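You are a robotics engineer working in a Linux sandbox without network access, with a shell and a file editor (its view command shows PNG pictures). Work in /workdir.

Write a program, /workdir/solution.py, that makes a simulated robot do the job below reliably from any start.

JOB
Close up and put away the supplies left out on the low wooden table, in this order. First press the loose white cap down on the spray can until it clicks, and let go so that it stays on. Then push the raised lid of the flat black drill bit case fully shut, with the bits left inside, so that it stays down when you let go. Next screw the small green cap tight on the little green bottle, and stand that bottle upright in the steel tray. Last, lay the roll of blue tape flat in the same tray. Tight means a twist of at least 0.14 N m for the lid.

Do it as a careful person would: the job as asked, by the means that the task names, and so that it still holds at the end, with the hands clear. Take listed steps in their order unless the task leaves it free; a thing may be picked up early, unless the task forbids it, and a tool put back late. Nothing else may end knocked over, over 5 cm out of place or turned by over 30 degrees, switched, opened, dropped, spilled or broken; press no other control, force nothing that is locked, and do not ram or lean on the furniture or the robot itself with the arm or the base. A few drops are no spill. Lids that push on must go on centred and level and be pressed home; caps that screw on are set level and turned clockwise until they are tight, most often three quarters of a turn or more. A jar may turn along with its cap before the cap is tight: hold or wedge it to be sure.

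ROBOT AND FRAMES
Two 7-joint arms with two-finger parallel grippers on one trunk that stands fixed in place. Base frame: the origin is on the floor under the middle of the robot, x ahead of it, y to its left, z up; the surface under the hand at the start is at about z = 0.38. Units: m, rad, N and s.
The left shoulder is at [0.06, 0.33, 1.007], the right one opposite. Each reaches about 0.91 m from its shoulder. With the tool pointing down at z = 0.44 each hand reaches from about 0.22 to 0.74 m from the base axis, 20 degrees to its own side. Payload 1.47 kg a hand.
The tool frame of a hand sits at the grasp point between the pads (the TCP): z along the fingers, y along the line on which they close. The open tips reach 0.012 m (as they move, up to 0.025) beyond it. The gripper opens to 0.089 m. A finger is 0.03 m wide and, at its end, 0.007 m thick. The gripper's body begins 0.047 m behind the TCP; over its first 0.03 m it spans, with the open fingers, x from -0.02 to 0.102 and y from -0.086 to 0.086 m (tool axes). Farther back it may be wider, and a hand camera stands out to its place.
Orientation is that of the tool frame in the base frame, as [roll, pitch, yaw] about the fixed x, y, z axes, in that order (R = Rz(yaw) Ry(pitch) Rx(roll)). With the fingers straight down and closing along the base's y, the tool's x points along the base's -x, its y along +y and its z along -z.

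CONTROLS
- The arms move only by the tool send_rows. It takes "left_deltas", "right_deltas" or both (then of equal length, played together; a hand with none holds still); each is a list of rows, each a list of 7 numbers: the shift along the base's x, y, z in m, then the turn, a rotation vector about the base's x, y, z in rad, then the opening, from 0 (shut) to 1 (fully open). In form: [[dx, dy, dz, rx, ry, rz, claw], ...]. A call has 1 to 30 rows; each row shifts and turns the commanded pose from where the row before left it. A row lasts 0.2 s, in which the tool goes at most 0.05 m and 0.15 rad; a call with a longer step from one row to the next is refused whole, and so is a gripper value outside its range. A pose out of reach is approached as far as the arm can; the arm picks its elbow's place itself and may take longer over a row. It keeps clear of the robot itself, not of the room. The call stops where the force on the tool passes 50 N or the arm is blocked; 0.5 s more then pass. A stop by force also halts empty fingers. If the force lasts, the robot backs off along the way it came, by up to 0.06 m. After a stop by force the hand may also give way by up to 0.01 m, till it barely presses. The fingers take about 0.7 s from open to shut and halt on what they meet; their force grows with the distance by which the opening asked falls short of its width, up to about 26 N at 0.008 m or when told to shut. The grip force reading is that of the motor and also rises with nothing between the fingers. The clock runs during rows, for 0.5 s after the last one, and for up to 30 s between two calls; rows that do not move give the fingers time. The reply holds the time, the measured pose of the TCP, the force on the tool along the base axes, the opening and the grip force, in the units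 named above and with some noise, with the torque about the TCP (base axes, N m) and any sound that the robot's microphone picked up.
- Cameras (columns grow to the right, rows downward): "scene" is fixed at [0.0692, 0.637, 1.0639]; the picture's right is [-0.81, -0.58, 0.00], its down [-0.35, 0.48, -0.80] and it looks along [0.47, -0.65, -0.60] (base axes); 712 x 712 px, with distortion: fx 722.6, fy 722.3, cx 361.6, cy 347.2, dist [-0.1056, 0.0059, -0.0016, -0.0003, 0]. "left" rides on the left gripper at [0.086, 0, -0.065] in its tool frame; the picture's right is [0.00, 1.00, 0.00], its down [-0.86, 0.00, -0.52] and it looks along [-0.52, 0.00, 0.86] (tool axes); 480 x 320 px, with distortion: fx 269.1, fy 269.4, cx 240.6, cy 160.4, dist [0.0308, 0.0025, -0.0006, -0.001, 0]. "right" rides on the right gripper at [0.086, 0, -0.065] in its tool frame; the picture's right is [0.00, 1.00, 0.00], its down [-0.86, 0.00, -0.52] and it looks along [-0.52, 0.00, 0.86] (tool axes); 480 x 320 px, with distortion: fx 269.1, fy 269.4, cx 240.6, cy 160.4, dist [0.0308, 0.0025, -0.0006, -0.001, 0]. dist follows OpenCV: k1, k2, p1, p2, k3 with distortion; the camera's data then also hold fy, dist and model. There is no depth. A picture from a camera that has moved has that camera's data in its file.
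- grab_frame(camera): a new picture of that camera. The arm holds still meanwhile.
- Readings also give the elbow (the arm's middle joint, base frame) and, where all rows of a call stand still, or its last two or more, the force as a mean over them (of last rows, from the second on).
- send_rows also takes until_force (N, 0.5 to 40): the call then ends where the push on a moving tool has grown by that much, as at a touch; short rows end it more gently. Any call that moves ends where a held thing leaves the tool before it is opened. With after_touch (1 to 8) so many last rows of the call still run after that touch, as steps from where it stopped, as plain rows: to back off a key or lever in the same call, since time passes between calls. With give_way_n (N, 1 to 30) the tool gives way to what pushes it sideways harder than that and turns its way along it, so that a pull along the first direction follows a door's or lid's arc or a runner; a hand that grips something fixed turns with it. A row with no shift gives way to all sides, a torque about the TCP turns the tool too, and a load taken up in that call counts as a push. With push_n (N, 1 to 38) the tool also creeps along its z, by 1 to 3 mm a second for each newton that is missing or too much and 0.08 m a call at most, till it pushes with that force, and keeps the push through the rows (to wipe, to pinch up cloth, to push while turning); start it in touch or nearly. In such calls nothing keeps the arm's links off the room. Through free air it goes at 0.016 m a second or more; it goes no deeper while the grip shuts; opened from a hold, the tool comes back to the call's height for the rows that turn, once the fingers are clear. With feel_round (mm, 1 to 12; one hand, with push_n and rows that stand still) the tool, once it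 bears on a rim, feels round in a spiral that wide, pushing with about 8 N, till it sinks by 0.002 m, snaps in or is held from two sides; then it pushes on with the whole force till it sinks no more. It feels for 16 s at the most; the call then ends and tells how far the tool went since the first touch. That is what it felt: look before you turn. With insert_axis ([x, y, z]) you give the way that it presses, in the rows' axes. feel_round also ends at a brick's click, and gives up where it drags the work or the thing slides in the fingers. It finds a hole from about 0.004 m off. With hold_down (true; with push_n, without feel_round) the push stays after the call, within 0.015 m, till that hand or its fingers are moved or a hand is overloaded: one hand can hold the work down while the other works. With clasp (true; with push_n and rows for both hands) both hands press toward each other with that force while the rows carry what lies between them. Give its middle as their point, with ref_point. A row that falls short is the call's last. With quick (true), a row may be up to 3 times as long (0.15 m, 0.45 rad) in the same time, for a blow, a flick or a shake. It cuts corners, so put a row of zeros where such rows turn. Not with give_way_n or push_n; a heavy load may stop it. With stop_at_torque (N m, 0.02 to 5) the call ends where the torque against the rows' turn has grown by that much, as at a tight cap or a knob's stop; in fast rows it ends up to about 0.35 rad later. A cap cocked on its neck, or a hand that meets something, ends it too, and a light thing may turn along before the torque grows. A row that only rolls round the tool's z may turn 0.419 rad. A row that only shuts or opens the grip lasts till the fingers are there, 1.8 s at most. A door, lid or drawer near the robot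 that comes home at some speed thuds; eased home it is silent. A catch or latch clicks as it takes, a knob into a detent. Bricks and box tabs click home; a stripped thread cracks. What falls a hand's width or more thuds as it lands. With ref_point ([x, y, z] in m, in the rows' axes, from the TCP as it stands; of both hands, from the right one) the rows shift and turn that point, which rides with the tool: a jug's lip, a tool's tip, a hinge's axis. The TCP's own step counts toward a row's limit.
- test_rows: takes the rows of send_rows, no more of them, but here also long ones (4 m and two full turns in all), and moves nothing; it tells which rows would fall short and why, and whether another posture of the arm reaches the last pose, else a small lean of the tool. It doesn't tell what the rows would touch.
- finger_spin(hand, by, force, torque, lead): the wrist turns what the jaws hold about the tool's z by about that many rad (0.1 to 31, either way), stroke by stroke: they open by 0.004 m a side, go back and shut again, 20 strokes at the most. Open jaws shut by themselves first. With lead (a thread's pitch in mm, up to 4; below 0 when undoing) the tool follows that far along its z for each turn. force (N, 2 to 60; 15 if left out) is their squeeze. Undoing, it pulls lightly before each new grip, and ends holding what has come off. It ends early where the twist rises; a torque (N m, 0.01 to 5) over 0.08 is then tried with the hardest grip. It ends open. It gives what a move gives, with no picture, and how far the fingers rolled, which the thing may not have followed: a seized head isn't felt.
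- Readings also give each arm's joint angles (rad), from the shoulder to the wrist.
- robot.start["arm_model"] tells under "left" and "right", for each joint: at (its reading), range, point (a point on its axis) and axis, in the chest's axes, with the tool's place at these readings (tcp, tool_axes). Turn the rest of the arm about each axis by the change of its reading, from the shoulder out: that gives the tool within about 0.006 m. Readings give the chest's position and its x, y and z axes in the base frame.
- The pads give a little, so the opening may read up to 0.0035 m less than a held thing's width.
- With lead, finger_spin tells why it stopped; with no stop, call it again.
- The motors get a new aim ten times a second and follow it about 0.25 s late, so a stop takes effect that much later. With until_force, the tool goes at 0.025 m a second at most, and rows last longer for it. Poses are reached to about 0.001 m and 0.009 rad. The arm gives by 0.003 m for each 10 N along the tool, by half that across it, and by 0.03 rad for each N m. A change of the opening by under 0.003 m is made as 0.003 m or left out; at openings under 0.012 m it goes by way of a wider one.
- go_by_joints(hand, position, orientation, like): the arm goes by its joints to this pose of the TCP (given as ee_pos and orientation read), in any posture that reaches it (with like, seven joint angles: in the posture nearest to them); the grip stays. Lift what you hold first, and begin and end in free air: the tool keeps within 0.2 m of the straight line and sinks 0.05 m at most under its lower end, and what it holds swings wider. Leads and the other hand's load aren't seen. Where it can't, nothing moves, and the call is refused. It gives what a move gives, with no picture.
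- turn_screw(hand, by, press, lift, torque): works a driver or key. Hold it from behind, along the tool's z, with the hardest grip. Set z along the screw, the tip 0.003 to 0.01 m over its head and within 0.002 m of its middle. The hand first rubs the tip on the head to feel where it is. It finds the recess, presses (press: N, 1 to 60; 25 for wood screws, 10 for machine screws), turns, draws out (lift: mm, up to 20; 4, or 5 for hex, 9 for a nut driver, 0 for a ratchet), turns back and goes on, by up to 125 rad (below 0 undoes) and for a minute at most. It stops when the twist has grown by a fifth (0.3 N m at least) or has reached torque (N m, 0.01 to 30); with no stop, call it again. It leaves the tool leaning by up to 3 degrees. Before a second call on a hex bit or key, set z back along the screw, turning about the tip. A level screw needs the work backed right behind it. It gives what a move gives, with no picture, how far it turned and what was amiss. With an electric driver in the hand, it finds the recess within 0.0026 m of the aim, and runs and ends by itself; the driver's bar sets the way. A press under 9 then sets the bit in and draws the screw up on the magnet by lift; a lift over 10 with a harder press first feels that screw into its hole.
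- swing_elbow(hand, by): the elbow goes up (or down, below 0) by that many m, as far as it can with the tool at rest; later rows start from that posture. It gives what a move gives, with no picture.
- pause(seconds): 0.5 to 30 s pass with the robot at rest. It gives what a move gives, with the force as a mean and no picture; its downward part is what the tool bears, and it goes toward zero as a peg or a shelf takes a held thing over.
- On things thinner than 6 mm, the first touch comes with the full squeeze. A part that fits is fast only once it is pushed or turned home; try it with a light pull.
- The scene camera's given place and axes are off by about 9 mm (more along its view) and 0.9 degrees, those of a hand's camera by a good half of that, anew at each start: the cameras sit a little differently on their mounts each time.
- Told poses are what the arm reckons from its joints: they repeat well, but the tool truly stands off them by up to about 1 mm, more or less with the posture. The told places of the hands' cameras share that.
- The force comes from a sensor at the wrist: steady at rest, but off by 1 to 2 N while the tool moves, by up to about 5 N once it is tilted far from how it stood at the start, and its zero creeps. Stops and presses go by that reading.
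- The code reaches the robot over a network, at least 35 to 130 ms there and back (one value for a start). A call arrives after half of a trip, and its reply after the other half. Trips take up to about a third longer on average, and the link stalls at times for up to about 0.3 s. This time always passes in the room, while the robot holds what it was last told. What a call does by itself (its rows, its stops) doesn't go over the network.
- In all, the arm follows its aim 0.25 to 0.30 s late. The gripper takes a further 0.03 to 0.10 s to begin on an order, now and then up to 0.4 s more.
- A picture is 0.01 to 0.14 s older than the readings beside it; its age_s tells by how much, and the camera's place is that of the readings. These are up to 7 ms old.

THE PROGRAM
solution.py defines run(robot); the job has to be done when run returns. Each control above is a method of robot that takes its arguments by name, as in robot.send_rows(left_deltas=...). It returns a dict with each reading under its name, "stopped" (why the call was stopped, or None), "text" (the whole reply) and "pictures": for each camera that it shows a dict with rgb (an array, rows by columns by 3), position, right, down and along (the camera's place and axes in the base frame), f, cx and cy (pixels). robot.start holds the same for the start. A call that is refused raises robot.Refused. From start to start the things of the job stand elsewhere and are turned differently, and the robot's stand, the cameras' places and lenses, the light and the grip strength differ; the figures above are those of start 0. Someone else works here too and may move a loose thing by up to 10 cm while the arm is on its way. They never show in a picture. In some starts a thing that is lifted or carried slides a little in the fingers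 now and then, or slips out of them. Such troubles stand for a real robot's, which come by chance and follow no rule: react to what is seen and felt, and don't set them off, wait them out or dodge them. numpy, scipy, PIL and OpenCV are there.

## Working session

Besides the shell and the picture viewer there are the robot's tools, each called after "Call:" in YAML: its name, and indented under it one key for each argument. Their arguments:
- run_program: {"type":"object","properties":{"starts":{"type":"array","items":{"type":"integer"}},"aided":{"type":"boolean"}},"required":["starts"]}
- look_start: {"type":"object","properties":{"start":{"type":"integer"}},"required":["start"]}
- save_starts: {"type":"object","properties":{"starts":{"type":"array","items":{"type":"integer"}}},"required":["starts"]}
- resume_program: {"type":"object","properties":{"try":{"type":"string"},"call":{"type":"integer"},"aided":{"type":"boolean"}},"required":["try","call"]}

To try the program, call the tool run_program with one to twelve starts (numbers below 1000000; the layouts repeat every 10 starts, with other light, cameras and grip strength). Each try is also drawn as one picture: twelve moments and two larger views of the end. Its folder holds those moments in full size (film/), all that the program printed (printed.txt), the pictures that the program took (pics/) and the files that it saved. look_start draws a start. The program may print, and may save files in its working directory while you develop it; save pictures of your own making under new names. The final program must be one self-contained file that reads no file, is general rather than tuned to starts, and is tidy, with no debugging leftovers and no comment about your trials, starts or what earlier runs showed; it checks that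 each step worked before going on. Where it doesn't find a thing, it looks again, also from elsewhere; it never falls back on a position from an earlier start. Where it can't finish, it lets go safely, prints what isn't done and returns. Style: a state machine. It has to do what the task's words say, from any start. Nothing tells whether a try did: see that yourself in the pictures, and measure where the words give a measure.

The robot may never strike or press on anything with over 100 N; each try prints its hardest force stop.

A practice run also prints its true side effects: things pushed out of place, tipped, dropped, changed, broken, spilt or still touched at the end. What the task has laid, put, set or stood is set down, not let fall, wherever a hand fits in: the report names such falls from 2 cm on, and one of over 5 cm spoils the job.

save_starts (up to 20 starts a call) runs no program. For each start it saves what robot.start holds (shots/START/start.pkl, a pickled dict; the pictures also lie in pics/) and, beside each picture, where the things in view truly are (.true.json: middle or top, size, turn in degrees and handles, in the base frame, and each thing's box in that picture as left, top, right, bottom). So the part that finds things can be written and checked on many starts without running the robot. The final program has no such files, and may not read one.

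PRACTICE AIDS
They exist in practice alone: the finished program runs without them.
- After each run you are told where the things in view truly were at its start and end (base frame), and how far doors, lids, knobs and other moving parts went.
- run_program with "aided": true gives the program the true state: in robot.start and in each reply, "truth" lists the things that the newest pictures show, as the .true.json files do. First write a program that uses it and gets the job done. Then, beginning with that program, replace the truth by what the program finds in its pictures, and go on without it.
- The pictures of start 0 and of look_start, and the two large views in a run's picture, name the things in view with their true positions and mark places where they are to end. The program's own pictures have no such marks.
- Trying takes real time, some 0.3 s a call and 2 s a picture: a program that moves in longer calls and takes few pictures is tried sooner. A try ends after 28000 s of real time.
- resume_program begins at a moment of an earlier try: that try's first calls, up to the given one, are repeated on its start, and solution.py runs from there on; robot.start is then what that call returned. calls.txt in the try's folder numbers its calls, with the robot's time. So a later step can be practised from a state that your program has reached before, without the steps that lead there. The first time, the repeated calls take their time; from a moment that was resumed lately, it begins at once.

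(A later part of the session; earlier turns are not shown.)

Call:
run_program:
  starts: [400,401,402,403,404,405,406,407,408,409,410,417]

```text
start 400: the program ran to its end; ended at 417 s after 311 calls; force stops 0; side effects: none; picture: runs/053_start400/film.png
truly, at the start (base frame, m): spray can middle [0.383, -0.396, 0.469], turned 67.0 degrees; drill bit case lid middle [0.545, 0.01, 0.428], turned to 100.0 degrees (shut 0.0, open 120.0); empty oil bottle middle [0.7, 0.169, 0.444], turned -156.0 degrees; bolt dish top [0.311, 0.009, 0.384], turned -5.0 degrees; insulating tape middle [0.409, 0.137, 0.389], turned -175.0 degrees; lid middle [0.28, -0.17, 0.406], turned -90.0 degrees; drill bit case middle [0.51, 0.01, 0.39], turned -90.0 degrees; drill bit middle [0.524, 0.01, 0.387], turned -90.0 degrees; drill bit middle [0.51, 0.015, 0.387], turned -90.0 degrees; drill bit middle [0.496, 0.02, 0.387], turned -90.0 degrees; parts tray middle [0.311, 0.009, 0.392], turned -5.0 degrees; lid middle [0.57, 0.25, 0.388], turned -90.0 degrees; box bolt middle [0.274, 0.051, 0.39], turned 31.0 degrees; job sheet middle [0.556, 0.136, 0.381], its own corners [[0.511, 0.214, 0.38], [0.466, 0.119, 0.381], [0.6, 0.057, 0.38], [0.645, 0.152, 0.38]], 100% lying open
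truly, at the end (base frame, m): spray can middle [0.385, -0.398, 0.469], turned 67.0 degrees; drill bit case lid middle [0.51, 0.009, 0.403], turned to -0.0 degrees (shut 0.0, open 120.0); empty oil bottle middle [0.265, 0.002, 0.448], turned -166.0 degrees; bolt dish top [0.311, 0.009, 0.384], turned -5.0 degrees; insulating tape middle [0.337, 0.003, 0.393], turned -149.0 degrees; lid middle [0.385, -0.398, 0.553], turned 48.0 degrees; seat lock hook middle [0.35, 0.64, 0.724], slid to -0.0 (shut 0.0, open 0.012); lid middle [0.265, 0.002, 0.508], turned -166.0 degrees; fuel cap middle [0.35, 0.788, 0.714], turned -90.0 degrees
truly, parts that move: drill bit case lid turns from 0 (shut) to 120 (open) degrees: 100 at the start, -0 to 100 on the way, -0 at the end; seat lock hook slides from 0 (shut) to 12 (open) mm: -0 at the start, -0 to -0 on the way, -0 at the end
survey
fetch white cap
fit white cap
shut case
stage bottle
fetch green cap
hold bottle
seat green cap
tighten
stow bottle
stow tape
check
the job is done

start 401: the program ran to its end; ended at 433 s after 315 calls; force stops 0; side effects: none; picture: runs/053_start401/film.png
truly, at the start (base frame, m): spray can middle [0.518, -0.203, 0.469], turned -45.0 degrees; drill bit case lid middle [0.545, 0.01, 0.428], turned to 100.0 degrees (shut 0.0, open 120.0); empty oil bottle middle [0.678, -0.028, 0.444], turned 129.0 degrees; bolt dish top [0.311, -0.003, 0.384], turned 83.0 degrees; insulating tape middle [0.43, 0.12, 0.389], turned -90.0 degrees; lid middle [0.28, -0.17, 0.406], turned -90.0 degrees; drill bit case middle [0.51, 0.01, 0.39], turned -90.0 degrees; parts tray middle [0.311, -0.003, 0.392], turned 83.0 degrees; drill bit middle [0.524, 0.01, 0.387], turned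 -90.0 degrees; box bolt middle [0.265, -0.038, 0.39], turned 48.0 degrees; drill bit middle [0.51, 0.015, 0.387], turned -90.0 degrees; drill bit middle [0.496, 0.02, 0.387], turned -90.0 degrees; box bolt middle [0.271, 0.011, 0.39], turned 48.0 degrees; lid middle [0.57, 0.25, 0.388], turned -90.0 degrees; job sheet middle [0.556, 0.136, 0.381], its own corners [[0.511, 0.214, 0.38], [0.466, 0.119, 0.381], [0.6, 0.057, 0.38], [0.645, 0.152, 0.38]], 100% lying open
truly, at the end (base frame, m): spray can middle [0.519, -0.204, 0.469], turned -45.0 degrees; drill bit case lid middle [0.51, 0.01, 0.403], turned to -0.0 degrees (shut 0.0, open 120.0); empty oil bottle middle [0.316, -0.047, 0.448], turned 130.0 degrees; bolt dish top [0.311, -0.003, 0.384], turned 83.0 degrees; insulating tape middle [0.317, 0.033, 0.393], turned 142.0 degrees; lid middle [0.519, -0.204, 0.553], turned 9.0 degrees; lid middle [0.316, -0.047, 0.508], turned -136.0 degrees
truly, parts that move: drill bit case lid turns from 0 (shut) to 120 (open) degrees: 100 at the start, -0 to 100 on the way, -0 at the end
survey
fetch white cap
fit white cap
shut case
stage bottle
fetch green cap
hold bottle
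seat green cap
tighten
stow bottle
stow tape
check
the job is done

start 402: the program ran to its end; ended at 419 s after 318 calls; force stops 0; side effects: none; picture: runs/053_start402/film.png
truly, at the start (base frame, m): spray can middle [0.37, -0.26, 0.469], turned -153.0 degrees; drill bit case lid middle [0.595, 0.06, 0.428], turned to 100.0 degrees (shut 0.0, open 120.0); empty oil bottle middle [0.72, 0.187, 0.444], turned -28.0 degrees; bolt dish top [0.405, 0.012, 0.384], turned -177.0 degrees; insulating tape middle [0.432, 0.17, 0.389], turned 88.0 degrees; box bolt middle [0.447, -0.027, 0.39], turned 147.0 degrees; lid middle [0.33, -0.12, 0.406], turned -90.0 degrees; drill bit middle [0.546, 0.07, 0.387], turned -90.0 degrees; box bolt middle [0.397, -0.03, 0.39], turned 148.0 degrees; job sheet middle [0.606, 0.185, 0.381], its own corners [[0.561, 0.264, 0.38], [0.516, 0.169, 0.381], [0.651, 0.107, 0.38], [0.695, 0.202, 0.38]], 100% lying open; parts tray middle [0.405, 0.012, 0.392], turned -177.0 degrees; lid middle [0.62, 0.3, 0.388], turned -90.0 degrees; drill bit middle [0.56, 0.065, 0.387], turned -90.0 degrees; drill bit case middle [0.56, 0.06, 0.39], turned -90.0 degrees; drill bit middle [0.574, 0.06, 0.387], turned -90.0 degrees
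truly, at the end (base frame, m): spray can middle [0.37, -0.261, 0.469], turned -153.0 degrees; drill bit case lid middle [0.561, 0.059, 0.403], turned to -0.0 degrees (shut 0.0, open 120.0); empty oil bottle middle [0.448, 0.022, 0.448], turned -36.0 degrees; bolt dish top [0.405, 0.012, 0.384], turned -177.0 degrees; insulating tape middle [0.369, 0.01, 0.393], turned 19.0 degrees; lid middle [0.37, -0.261, 0.553], turned -89.0 degrees; fuel cap middle [0.4, 0.838, 0.714], turned -90.0 degrees
truly, parts that move: drill bit case lid turns from 0 (shut) to 120 (open) degrees: 100 at the start, -0 to 100 on the way, -0 at the end
survey
fetch white cap
fit white cap
shut case
stage bottle
fetch green cap
hold bottle
seat green cap
tighten
stow bottle
stow tape
check
the job is done

start 403: the program ran to its end; ended at 452 s after 314 calls; force stops 0; side effects: none; picture: runs/053_start403/film.png
truly, at the start (base frame, m): spray can middle [0.337, -0.251, 0.469], turned 43.0 degrees; drill bit case lid middle [0.545, 0.11, 0.428], turned to 100.0 degrees (shut 0.0, open 120.0); empty oil bottle middle [0.709, 0.258, 0.444], turned 143.0 degrees; bolt dish top [0.417, -0.084, 0.384], turned -74.0 degrees; insulating tape middle [0.43, 0.22, 0.389], turned -90.0 degrees; lid middle [0.57, 0.35, 0.388], turned -90.0 degrees; box bolt middle [0.459, -0.082, 0.39], turned -109.0 degrees; box bolt middle [0.445, -0.034, 0.39], turned -109.0 degrees; job sheet middle [0.556, 0.236, 0.381], its own corners [[0.511, 0.314, 0.38], [0.466, 0.219, 0.381], [0.6, 0.157, 0.38], [0.645, 0.252, 0.38]], 100% lying open; parts tray middle [0.417, -0.084, 0.392], turned -74.0 degrees; lid middle [0.28, -0.07, 0.406], turned -90.0 degrees; drill bit middle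 [0.496, 0.12, 0.387], turned -90.0 degrees; drill bit middle [0.51, 0.115, 0.387], turned -90.0 degrees; drill bit middle [0.524, 0.11, 0.387], turned -90.0 degrees; drill bit case middle [0.51, 0.11, 0.39], turned -90.0 degrees
truly, at the end (base frame, m): spray can middle [0.337, -0.251, 0.469], turned 43.0 degrees; drill bit case lid middle [0.512, 0.108, 0.403], turned to -0.0 degrees (shut 0.0, open 120.0); empty oil bottle middle [0.397, -0.044, 0.448], turned 149.0 degrees; bolt dish top [0.417, -0.084, 0.384], turned -74.0 degrees; insulating tape middle [0.415, -0.112, 0.393], turned 21.0 degrees; lid middle [0.337, -0.251, 0.553], turned -89.0 degrees; lid middle [0.397, -0.044, 0.508], turned -122.0 degrees; parts tray middle [0.417, -0.084, 0.392], turned -74.0 degrees; box bolt middle [0.459, -0.082, 0.39], turned -109.0 degrees; box bolt middle [0.445, -0.034, 0.39], turned -109.0 degrees
truly, parts that move: drill bit case lid turns from 0 (shut) to 120 (open) degrees: 100 at the start, -0 to 100 on the way, -0 at the end
survey
fetch white cap
fit white cap
shut case
stage bottle
fetch green cap
hold bottle
seat green cap
tighten
stow bottle
stow tape
check
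the job is done

start 404: the program ran to its end; ended at 421 s after 311 calls; force stops 0; side effects: none; picture: runs/053_start404/film.png
truly, at the start (base frame, m): spray can middle [0.568, -0.135, 0.469], turned -37.0 degrees; drill bit case lid middle [0.545, 0.06, 0.428], turned to 100.0 degrees (shut 0.0, open 120.0); empty oil bottle middle [0.656, 0.106, 0.444], turned -82.0 degrees; bolt dish top [0.346, 0.022, 0.384], turned -79.0 degrees; insulating tape middle [0.43, 0.17, 0.389], turned -90.0 degrees; job sheet middle [0.556, 0.186, 0.381], its own corners [[0.511, 0.264, 0.38], [0.466, 0.169, 0.381], [0.6, 0.107, 0.38], [0.645, 0.202, 0.38]], 100% lying open; lid middle [0.57, 0.3, 0.388], turned -90.0 degrees; drill bit middle [0.496, 0.07, 0.387], turned -90.0 degrees; drill bit middle [0.51, 0.065, 0.387], turned -90.0 degrees; drill bit middle [0.524, 0.06, 0.387], turned -90.0 degrees; drill bit case middle [0.51, 0.06, 0.39], turned -90.0 degrees; box bolt middle [0.379, 0.07, 0.39], turned -114.0 degrees; box bolt middle [0.388, 0.021, 0.39], turned -114.0 degrees; parts tray middle [0.346, 0.022, 0.392], turned -79.0 degrees; lid middle [0.28, -0.12, 0.406], turned -90.0 degrees
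truly, at the end (base frame, m): spray can middle [0.568, -0.135, 0.469], turned -37.0 degrees; drill bit case lid middle [0.511, 0.059, 0.403], turned to -0.0 degrees (shut 0.0, open 120.0); empty oil bottle middle [0.329, 0.062, 0.448], turned -83.0 degrees; bolt dish top [0.346, 0.022, 0.384], turned -79.0 degrees; insulating tape middle [0.352, -0.008, 0.393], turned -116.0 degrees; lid middle [0.568, -0.135, 0.553], turned 23.0 degrees; lid middle [0.329, 0.062, 0.508], turned -128.0 degrees
truly, parts that move: drill bit case lid turns from 0 (shut) to 120 (open) degrees: 100 at the start, -0 to 100 on the way, -0 at the end
survey
fetch white cap
fit white cap
shut case
stage bottle
fetch green cap
hold bottle
seat green cap
tighten
stow bottle
stow tape
check
the job is done

start 405: the program ran to its end; ended at 438 s after 317 calls; force stops 0; side effects: none; picture: runs/053_start405/film.png
truly, at the start (base frame, m): spray can middle [0.597, -0.023, 0.469], turned -78.0 degrees; drill bit case lid middle [0.545, 0.06, 0.428], turned to 100.0 degrees (shut 0.0, open 120.0); empty oil bottle middle [0.656, 0.16, 0.444], turned 107.0 degrees; bolt dish top [0.356, 0.036, 0.384], turned 92.0 degrees; insulating tape middle [0.43, 0.17, 0.389], turned -90.0 degrees; lid middle [0.57, 0.3, 0.388], turned -90.0 degrees; lid middle [0.28, -0.12, 0.406], turned -90.0 degrees; box bolt middle [0.317, -0.006, 0.39], turned 57.0 degrees; parts tray middle [0.356, 0.036, 0.392], turned 92.0 degrees; job sheet middle [0.556, 0.185, 0.381], its own corners [[0.511, 0.264, 0.38], [0.466, 0.169, 0.381], [0.601, 0.107, 0.38], [0.645, 0.202, 0.38]], 100% lying open; drill bit case middle [0.51, 0.06, 0.39], turned -90.0 degrees; drill bit middle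 [0.524, 0.06, 0.387], turned -90.0 degrees; drill bit middle [0.51, 0.065, 0.387], turned -90.0 degrees; box bolt middle [0.314, 0.044, 0.39], turned 57.0 degrees; drill bit middle [0.496, 0.07, 0.387], turned -90.0 degrees
truly, at the end (base frame, m): spray can middle [0.598, -0.023, 0.469], turned -78.0 degrees; drill bit case lid middle [0.51, 0.059, 0.403], turned to -0.0 degrees (shut 0.0, open 120.0); empty oil bottle middle [0.368, -0.009, 0.448], turned -21.0 degrees; bolt dish top [0.356, 0.036, 0.384], turned 92.0 degrees; insulating tape middle [0.354, 0.065, 0.393], turned 56.0 degrees; lid middle [0.368, -0.009, 0.508], turned -75.0 degrees; lid middle [0.598, -0.023, 0.553], turned 23.0 degrees
truly, parts that move: drill bit case lid turns from 0 (shut) to 120 (open) degrees: 100 at the start, -0 to 100 on the way, -0 at the end
survey
fetch white cap
fit white cap
shut case
stage bottle
fetch green cap
hold bottle
seat green cap
tighten
stow bottle
stow tape
check
the job is done

start 406: the program ran to its end; ended at 402 s after 305 calls; force stops 0; side effects: none; picture: runs/053_start406/film.png
truly, at the start (base frame, m): spray can middle [0.498, -0.139, 0.469], turned 89.0 degrees; drill bit case lid middle [0.545, 0.01, 0.428], turned to 100.0 degrees (shut 0.0, open 120.0); empty oil bottle middle [0.685, 0.08, 0.444], turned 95.0 degrees; bolt dish top [0.29, -0.02, 0.384], turned -91.0 degrees; insulating tape middle [0.419, 0.006, 0.389], turned -74.0 degrees; lid middle [0.57, 0.25, 0.388], turned -90.0 degrees; job sheet middle [0.556, 0.136, 0.381], its own corners [[0.511, 0.214, 0.38], [0.466, 0.119, 0.381], [0.6, 0.057, 0.38], [0.645, 0.152, 0.38]], 100% lying open; lid middle [0.28, -0.17, 0.406], turned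 -90.0 degrees; drill bit middle [0.496, 0.02, 0.387], turned -90.0 degrees; drill bit case middle [0.51, 0.01, 0.39], turned -90.0 degrees; drill bit middle [0.51, 0.015, 0.387], turned -90.0 degrees; drill bit middle [0.524, 0.01, 0.387], turned -90.0 degrees; box bolt middle [0.331, -0.03, 0.39], turned -126.0 degrees
truly, at the end (base frame, m): spray can middle [0.499, -0.139, 0.469], turned 89.0 degrees; drill bit case lid middle [0.512, 0.007, 0.403], turned to -0.0 degrees (shut 0.0, open 120.0); empty oil bottle middle [0.282, 0.025, 0.448], turned 121.0 degrees; bolt dish top [0.29, -0.02, 0.384], turned -91.0 degrees; insulating tape middle [0.288, -0.054, 0.393], turned 168.0 degrees; lid middle [0.499, -0.139, 0.553], turned -91.0 degrees; lid middle [0.282, 0.025, 0.508], turned -135.0 degrees
truly, parts that move: drill bit case lid turns from 0 (shut) to 120 (open) degrees: 100 at the start, -0 to 100 on the way, -0 at the end
survey
fetch white cap
fit white cap
shut case
stage bottle
fetch green cap
hold bottle
seat green cap
tighten
stow bottle
stow tape
check
the job is done

start 407: the program ran to its end; ended at 423 s after 316 calls; force stops 0; side effects: none; picture: runs/053_start407/film.png
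truly, at the start (base frame, m): spray can middle [0.46, -0.164, 0.469], turned -158.0 degrees; drill bit case lid middle [0.545, 0.11, 0.428], turned to 100.0 degrees (shut 0.0, open 120.0); empty oil bottle middle [0.726, 0.166, 0.444], turned -2.0 degrees; bolt dish top [0.374, 0.085, 0.384], turned 81.0 degrees; insulating tape middle [0.43, 0.22, 0.389], turned -90.0 degrees; lid middle [0.28, -0.07, 0.406], turned -90.0 degrees; drill bit case middle [0.51, 0.11, 0.39], turned -90.0 degrees; drill bit middle [0.524, 0.11, 0.387], turned -90.0 degrees; parts tray middle [0.374, 0.085, 0.392], turned 81.0 degrees; box bolt middle [0.327, 0.051, 0.39], turned 46.0 degrees; drill bit middle [0.51, 0.115, 0.387], turned -90.0 degrees; drill bit middle [0.496, 0.12, 0.387], turned -90.0 degrees; box bolt middle [0.335, 0.101, 0.39], turned 46.0 degrees; job sheet middle [0.556, 0.236, 0.381], its own corners [[0.511, 0.314, 0.38], [0.466, 0.219, 0.381], [0.6, 0.157, 0.38], [0.645, 0.252, 0.38]], 100% lying open
truly, at the end (base frame, m): spray can middle [0.459, -0.164, 0.469], turned -158.0 degrees; drill bit case lid middle [0.511, 0.109, 0.403], turned to -0.0 degrees (shut 0.0, open 120.0); empty oil bottle middle [0.377, 0.041, 0.448], turned -36.0 degrees; bolt dish top [0.374, 0.085, 0.384], turned 81.0 degrees; insulating tape middle [0.381, 0.119, 0.393], turned 38.0 degrees; lid middle [0.459, -0.164, 0.553], turned 11.0 degrees; lid middle [0.377, 0.041, 0.508], turned -143.0 degrees
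truly, parts that move: drill bit case lid turns from 0 (shut) to 120 (open) degrees: 100 at the start, -0 to 100 on the way, -0 at the end
survey
fetch white cap
fit white cap
shut case
stage bottle
fetch green cap
hold bottle
seat green cap
tighten
stow bottle
stow tape
check
the job is done

start 408: the program ran to its end; ended at 430 s after 309 calls; force stops 0; side effects: none; picture: runs/053_start408/film.png
truly, at the start (base frame, m): spray can middle [0.598, -0.285, 0.469], turned -28.0 degrees; drill bit case lid middle [0.545, -0.19, 0.428], turned to 100.0 degrees (shut 0.0, open 120.0); empty oil bottle middle [0.726, -0.116, 0.444], turned 1.0 degrees; bolt dish top [0.361, -0.234, 0.384], turned 147.0 degrees; insulating tape middle [0.395, -0.079, 0.389], turned -21.0 degrees; lid middle [0.57, 0.05, 0.388], turned -90.0 degrees; box bolt middle [0.372, -0.291, 0.39], turned 112.0 degrees; lid middle [0.28, -0.37, 0.406], turned -90.0 degrees; job sheet middle [0.556, -0.064, 0.381], its own corners [[0.511, 0.014, 0.38], [0.466, -0.081, 0.381], [0.6, -0.143, 0.38], [0.645, -0.048, 0.38]], 100% lying open; box bolt middle [0.331, -0.263, 0.39], turned 112.0 degrees; parts tray middle [0.361, -0.234, 0.392], turned 147.0 degrees; drill bit case middle [0.51, -0.19, 0.39], turned -90.0 degrees; drill bit middle [0.524, -0.19, 0.387], turned -90.0 degrees; drill bit middle [0.51, -0.185, 0.387], turned -90.0 degrees; drill bit middle [0.496, -0.18, 0.387], turned -90.0 degrees; seat lock hook middle [0.35, 0.44, 0.724], slid to -0.0 (shut 0.0, open 0.012)
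truly, at the end (base frame, m): spray can middle [0.598, -0.285, 0.469], turned -28.0 degrees; drill bit case lid middle [0.511, -0.189, 0.403], turned to -0.0 degrees (shut 0.0, open 120.0); empty oil bottle middle [0.404, -0.25, 0.448], turned 9.0 degrees; bolt dish top [0.361, -0.234, 0.384], turned 147.0 degrees; insulating tape middle [0.332, -0.216, 0.393], turned -107.0 degrees; seat lock hook middle [0.35, 0.44, 0.724], slid to -0.0 (shut 0.0, open 0.012); lid middle [0.404, -0.25, 0.508], turned -145.0 degrees; lid middle [0.598, -0.285, 0.553], turned 43.0 degrees; box bolt middle [0.372, -0.291, 0.39], turned 112.0 degrees; box bolt middle [0.331, -0.263, 0.39], turned 112.0 degrees; parts tray middle [0.361, -0.234, 0.392], turned 147.0 degrees
truly, parts that move: drill bit case lid turns from 0 (shut) to 120 (open) degrees: 100 at the start, -0 to 100 on the way, -0 at the end; seat lock hook slides from 0 (shut) to 12 (open) mm: -0 at the start, -0 to -0 on the way, -0 at the end
survey
fetch white cap
fit white cap
shut case
stage bottle
fetch green cap
hold bottle
seat green cap
tighten
stow bottle
stow tape
check
the job is done

start 409: the program ran to its end; ended at 417 s after 310 calls; force stops 0; side effects: none; picture: runs/053_start409/film.png
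truly, at the start (base frame, m): spray can middle [0.502, -0.241, 0.469], turned 53.0 degrees; drill bit case lid middle [0.545, 0.01, 0.428], turned to 100.0 degrees (shut 0.0, open 120.0); empty oil bottle middle [0.665, 0.084, 0.444], turned -69.0 degrees; bolt dish top [0.299, -0.017, 0.384], turned -21.0 degrees; insulating tape middle [0.43, 0.12, 0.389], turned -90.0 degrees; lid middle [0.28, -0.17, 0.406], turned -90.0 degrees; drill bit case middle [0.51, 0.01, 0.39], turned -90.0 degrees; drill bit middle [0.524, 0.01, 0.387], turned -90.0 degrees; lid middle [0.57, 0.25, 0.388], turned -90.0 degrees; drill bit middle [0.51, 0.015, 0.387], turned -90.0 degrees; drill bit middle [0.496, 0.02, 0.387], turned -90.0 degrees; job sheet middle [0.556, 0.135, 0.381], its own corners [[0.511, 0.214, 0.38], [0.466, 0.119, 0.381], [0.6, 0.057, 0.38], [0.645, 0.152, 0.38]], 100% lying open; parts tray middle [0.299, -0.017, 0.392], turned -21.0 degrees; box bolt middle [0.322, 0.018, 0.39], turned -56.0 degrees
truly, at the end (base frame, m): spray can middle [0.501, -0.24, 0.469], turned 53.0 degrees; drill bit case lid middle [0.512, 0.008, 0.403], turned to -0.0 degrees (shut 0.0, open 120.0); empty oil bottle middle [0.254, -0.01, 0.448], turned 51.0 degrees; bolt dish top [0.299, -0.017, 0.384], turned -21.0 degrees; insulating tape middle [0.326, -0.032, 0.393], turned -98.0 degrees; lid middle [0.501, -0.24, 0.553], turned 23.0 degrees; lid middle [0.254, -0.01, 0.508], turned -9.0 degrees
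truly, parts that move: drill bit case lid turns from 0 (shut) to 120 (open) degrees: 100 at the start, -0 to 100 on the way, -0 at the end
survey
fetch white cap
fit white cap
shut case
stage bottle
fetch green cap
hold bottle
seat green cap
tighten
stow bottle
stow tape
check
the job is done

start 410: the program ran to its end; ended at 735 s after 525 calls; force stops 0; side effects: none; picture: runs/053_start410/film.png
truly, at the start (base frame, m): spray can middle [0.383, -0.396, 0.469], turned 67.0 degrees; drill bit case lid middle [0.545, 0.01, 0.428], turned to 100.0 degrees (shut 0.0, open 120.0); empty oil bottle middle [0.7, 0.169, 0.444], turned -156.0 degrees; bolt dish top [0.311, 0.009, 0.384], turned -5.0 degrees; insulating tape middle [0.409, 0.137, 0.389], turned -175.0 degrees; lid middle [0.28, -0.17, 0.406], turned -90.0 degrees; lid middle [0.57, 0.25, 0.388], turned -90.0 degrees; job sheet middle [0.556, 0.135, 0.381], its own corners [[0.511, 0.214, 0.38], [0.466, 0.119, 0.381], [0.6, 0.057, 0.38], [0.645, 0.152, 0.38]], 100% lying open; drill bit case middle [0.51, 0.01, 0.39], turned -90.0 degrees; drill bit middle [0.524, 0.01, 0.387], turned -90.0 degrees; drill bit middle [0.51, 0.015, 0.387], turned -90.0 degrees; drill bit middle [0.496, 0.02, 0.387], turned -90.0 degrees
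truly, at the end (base frame, m): spray can middle [0.383, -0.396, 0.469], turned 67.0 degrees; drill bit case lid middle [0.545, 0.01, 0.428], turned to 100.0 degrees (shut 0.0, open 120.0); empty oil bottle middle [0.7, 0.169, 0.444], turned -156.0 degrees; bolt dish top [0.311, 0.009, 0.384], turned -5.0 degrees; insulating tape middle [0.409, 0.137, 0.389], turned -175.0 degrees; seat lock hook middle [0.35, 0.64, 0.724], slid to -0.0 (shut 0.0, open 0.012); lid middle [0.414, -0.271, 0.406], turned 24.0 degrees; lid middle [0.57, 0.25, 0.388], turned -90.0 degrees
truly, parts that move: drill bit case lid turns from 0 (shut) to 120 (open) degrees: 100 at the start, 100 to 100 on the way, 100 at the end; seat lock hook slides from 0 (shut) to 12 (open) mm: -0 at the start, -0 to -0 on the way, -0 at the end
survey
fetch white cap
fit white cap
  setback: the white cap slipped from the fingers
recover
survey
fetch white cap
fit white cap
  setback: the white cap does not come down on the spray can
recover
  setback: the white cap slipped from the fingers
recover
  setback: the left arm did not get through: stopped in row 1 (right hand): the held thing left the tool; the commanded pose is now the measured one
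recover
survey
fetch white cap
fit white cap
  setback: the white cap does not come down on the spray can
recover
survey
fetch white cap
fit white cap
  setback: the white cap does not come down on the spray can
recover
survey
fetch white cap
fit white cap
  setback: the white cap slipped from the fingers
recover
survey
fetch white cap
fit white cap
  setback: the white cap does not come down on the spray can
give up
not done: the white cap is not on the can
not done: the white cap is not pressed home
not done: the drill bit case is not shut
not done: the green cap is not tight on the bottle
not done: the bottle does not stand in the tray
not done: the tape does not lie in the tray

start 417: the program ran to its end; ended at 422 s after 310 calls; force stops 0; side effects: none; picture: runs/053_start417/film.png
truly, at the start (base frame, m): spray can middle [0.46, -0.164, 0.469], turned -158.0 degrees; drill bit case lid middle [0.545, 0.11, 0.428], turned to 100.0 degrees (shut 0.0, open 120.0); empty oil bottle middle [0.726, 0.166, 0.444], turned -2.0 degrees; bolt dish top [0.374, 0.085, 0.384], turned 81.0 degrees; insulating tape middle [0.43, 0.22, 0.389], turned -90.0 degrees; box bolt middle [0.335, 0.101, 0.39], turned 46.0 degrees; drill bit middle [0.496, 0.12, 0.387], turned -90.0 degrees; parts tray middle [0.374, 0.085, 0.392], turned 81.0 degrees; job sheet middle [0.556, 0.236, 0.381], its own corners [[0.511, 0.314, 0.38], [0.466, 0.219, 0.381], [0.6, 0.157, 0.38], [0.645, 0.252, 0.38]], 100% lying open; drill bit middle [0.51, 0.115, 0.387], turned -90.0 degrees; drill bit case middle [0.51, 0.11, 0.39], turned -90.0 degrees; lid middle [0.57, 0.35, 0.388], turned -90.0 degrees; drill bit middle [0.524, 0.11, 0.387], turned -90.0 degrees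; box bolt middle [0.327, 0.051, 0.39], turned 46.0 degrees; lid middle [0.28, -0.07, 0.406], turned -90.0 degrees
truly, at the end (base frame, m): spray can middle [0.458, -0.164, 0.469], turned -158.0 degrees; drill bit case lid middle [0.511, 0.109, 0.403], turned to -0.0 degrees (shut 0.0, open 120.0); empty oil bottle middle [0.378, 0.04, 0.448], turned -36.0 degrees; bolt dish top [0.374, 0.085, 0.384], turned 81.0 degrees; insulating tape middle [0.378, 0.119, 0.393], turned 38.0 degrees; lid middle [0.458, -0.164, 0.553], turned -90.0 degrees; lid middle [0.378, 0.04, 0.508], turned -143.0 degrees
truly, parts that move: drill bit case lid turns from 0 (shut) to 120 (open) degrees: 100 at the start, -0 to 100 on the way, -0 at the end
survey
fetch white cap
fit white cap
shut case
stage bottle
fetch green cap
hold bottle
seat green cap
tighten
stow bottle
stow tape
check
the job is done
```

View /workdir/runs/053_start410/film.png

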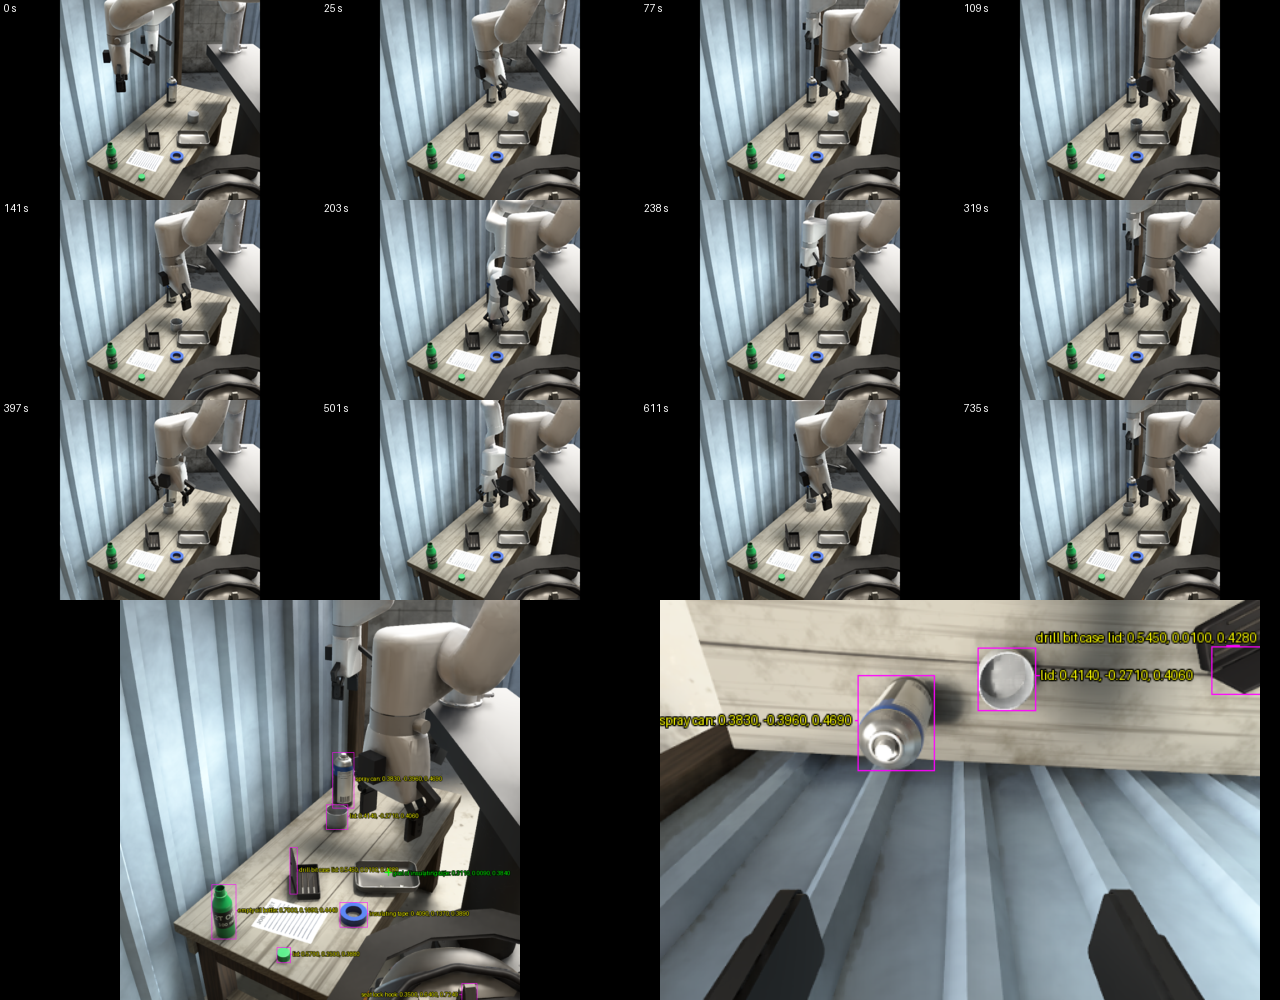

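```bash
cd /workdir; sed -n 44,72p runs/053_start410/calls.txt | tr '\n' ';'; echo; ls runs/053_start410/pics | grep png | tr '\n' ' ' | cut -c1-900; for r in 052_start310 052_start320; do grep -A10 "^fit white" runs/$r/log.txt | grep "^    r" | cut -c1-150; done
```

```text
44 77.8 s send_rows;45 77.9 s test_rows;46 82.1 s send_rows;47 83.5 s send_rows;48 83.5 s grab_frame;49 85.9 s send_rows;50 85.9 s grab_frame;51 88.2 s send_rows;52 88.3 s grab_frame;53 89.2 s send_rows;54 90.9 s send_rows;55 91.0 s grab_frame;56 92.1 s send_rows;57 92.2 s grab_frame;58 103.1 s test_rows;59 104.8 s send_rows;60 105.6 s send_rows;61 107.0 s send_rows;62 107.8 s send_rows;63 108.0 s test_rows;64 109.0 s send_rows;65 113.2 s send_rows;66 114.6 s send_rows;67 116.6 s send_rows;68 118.5 s go_by_joints;69 119.3 s send_rows;70 119.4 s grab_frame;71 120.6 s send_rows;72 121.7 s go_by_joints;
000_left.png 000_right.png 000_scene.png 001_left.png 002_right.png 007_left.png 011_right.png 017_left.png 021_left.png 024_left.png 033_right.png 037_right.png 040_right.png 056_right.png 058_right.png 061_right.png 064_right.png 066_right.png 082_left.png 086_right.png 092_left.png 095_left.png 099_left.png 110_right.png 113_right.png 117_right.png 130_right.png 132_right.png 134_right.png 138_right.png 140_right.png 144_right.png 147_right.png 150_right.png 154_right.png 156_right.png 159_right.png 163_right.png 165_right.png 169_right.png 187_left.png 191_right.png 197_left.png 200_left.png 203_left.png 214_right.png 217_right.png 220_right.png 233_right.png 235_right.png 237_right.png 240_right.png 242_right.png 247_right.png 249_right.png 252_right.png 256_right.png 258_right.png 261_right.png 265_right.png 267_right.png 270_right.png 277_right.png 280_right.png 284_right.png 294_
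    r 107.1 [0.2808, -0.1705, 0.7126] yaw -2.40 tilt 0.16 F [0.1, -0.1, -0.5] Tz -0.01 o 0.0587 q [0.1, 0.2, 0.5, 2.8, -0.3, 0.4, 0.1]
    r 111.7 [0.3406, -0.3607, 0.7131] yaw -0.31 tilt 0.16 F [-0.4, -0.3, -0.3] Tz 0.01 o 0.0587 q [-0.4, 0.2, -0.0, 2.8, -1.7, -0.0, -1.5]
    r 113.5 [0.3849, -0.3966, 0.713] yaw 0.29 tilt 0.15 F [-0.6, -0.3, -0.3] Tz 0.01 o 0.0587 q [-1.0, 0.3, 0.5, 2.7, -1.0, 0.0, -2.9]
    r 114.9 [0.3852, -0.3971, 0.6259] yaw 0.30 tilt 0.15 F [-0.6, -0.2, 0.0] Tz 0.01 o 0.0587 q [-0.8, 0.7, 0.3, 2.4, -2.1, 0.1, -2.0]
    r 111.2 [0.2792, -0.1708, 0.6231] yaw -2.55 tilt 0.15 F [0.1, 0.6, -0.6] Tz 0.02 o 0.058 q [0.5, 0.6, 0.0, 2.7, -0.6, 0.1, 0.5]
    r 113.8 [0.3815, -0.396, 0.6271] yaw -2.70 tilt 0.15 F [-0.1, 1.0, -0.7] Tz 0.03 o 0.058 q [-0.3, 0.6, 0.0, 2.5, -0.6, 0.2, -0.1]
```

```bash
cd /workdir/dev; wc -l parts/*; cmp ../solution.py final_053.py && echo same; cat parts/a_head.py
```

```text
   108 parts/a_head.py
   152 parts/b_camera.py
   185 parts/b_shapes.py
    58 parts/b_truth.py
   196 parts/b_vision.py
   470 parts/c_motion.py
   821 parts/d_job.py
    11 parts/z_cock.py
    27 parts/z_dev.py
    55 parts/z_mix.py
    20 parts/z_shift.py
  2103 total
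same
"""Closes up the supplies on the low table and puts them away, as a state machine.

The hands' cameras find the things by fitting their shapes to edges. Each state of `Job` does one
step and checks it by sight, touch or sound; after a setback the hands are freed, the table is
surveyed anew, and the job goes on at the first step that is not done.

A hand's pose is [x, y, z, yaw, tilt]: yaw is the heading that points away from the hand's
camera, and tilt swings the fingers from straight down toward that heading. The fingers
always close along a level line, so a thing that is held stays upright at any yaw.
"""
import collections
import enum
import itertools
from dataclasses import dataclass, field, replace

import cv2
import numpy as np
from scipy.spatial.transform import Rotation

TABLE, TABLE_DEPTH, WALL_GAP = 0.38, 0.43, 0.01
UP = np.array([0.0, 0.0, 1.0])
FULL = 0.0888
SHOULDER = {'left': np.array([0.06, 0.33, 1.007]), 'right': np.array([0.06, -0.33, 1.007])}
OUTWARD = {'left': 1.0, 'right': -1.0}

CAN, WHITE_CAP, CASE = 'spray can', 'white cap', 'drill bit case'
BOTTLE, GREEN_CAP, TAPE, TRAY = 'bottle', 'green cap', 'tape', 'tray'
RADIUS = {CAN: 0.033, WHITE_CAP: 0.033, BOTTLE: 0.022, GREEN_CAP: 0.014, TAPE: 0.031}
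HEIGHT = {CAN: 0.179, WHITE_CAP: 0.051, BOTTLE: 0.128, GREEN_CAP: 0.016, TAPE: 0.019}
CAP_SEAT = {CAN: 0.147, BOTTLE: 0.118}
NECK, COLLAR, BOTTLE_SHOULDER = 0.011, 0.1105, 0.105
# The height on a thing's axis at which the pads take it, and how far past the TCP that point lies.
GRASP = {WHITE_CAP: (0.038, 0.0), BOTTLE: (0.115, 0.018), GREEN_CAP: (0.0105, 0.018), TAPE: (0.011, 0.014)}
CASE_SIZE = (0.028, 0.06, 0.02)
TRAY_FLOOR, TRAY_RIM = (0.071, 0.046, 0.004), (0.08, 0.055, 0.025)


class Setback(Exception):
    """A step did not work out; the job goes on from a fresh look."""


class NoWay(Setback):
    """No arm can get to where it is needed."""


# A reckoning that fails on what was seen is met like any other setback.
TROUBLES = (Setback, ArithmeticError, LookupError, ValueError)


@dataclass
class Thing:
    """Where a thing is: the middle of its foot, its turn, and the way its own top points."""
    name: str
    at: np.ndarray
    yaw: float = 0.0
    axis: np.ndarray = field(default_factory=UP.copy)
    lid: float = 0.0
    closed: bool = False
    squeeze: float = 1.0


def unit(v):
    return v / (np.linalg.norm(v, axis=-1, keepdims=True) + 1e-12)


def wrap(angle):
    return (angle + np.pi) % (2 * np.pi) - np.pi


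def heading(yaw):
    return np.stack([np.cos(yaw), np.sin(yaw), np.zeros_like(yaw)], -1)


def turned(yaw):
    return Rotation.from_euler('z', yaw).as_matrix()


def apart(a, b):
    return np.linalg.norm(np.asarray(a)[..., :2] - np.asarray(b)[..., :2], axis=-1)


def grid(*values):
    return np.array(list(itertools.product(*values)), float)


def pose_of(point, yaw, tilt):
    yaw, tilt, _ = np.broadcast_arrays(yaw, tilt, np.asarray(point)[..., 0])
    return np.concatenate([np.broadcast_to(point, yaw.shape + (3,)), yaw[..., None], tilt[..., None]], -1)


def moved(pose, shift=(0, 0, 0), up=0.0, yaw=0.0, tilt=0.0):
    return pose + pose_of(np.asarray(shift) + up * UP, yaw, tilt)


def tool_axes(pose):
    ahead, tilt = heading(pose[..., 3]), pose[..., 4, None]
    x = -np.cos(tilt) * ahead - np.sin(tilt) * UP
    z = np.sin(tilt) * ahead - np.cos(tilt) * UP
    return np.stack([x, np.cross(z, x), z], -1)


def drawn_back(pose, distance):
    return moved(pose, -distance * tool_axes(pose)[..., 2])


def tip_length(width):
    """How far the fingertips reach past the TCP at this opening."""
    return np.sqrt(0.055 ** 2 - (width / 2 - 0.0089) ** 2) - 0.030
```

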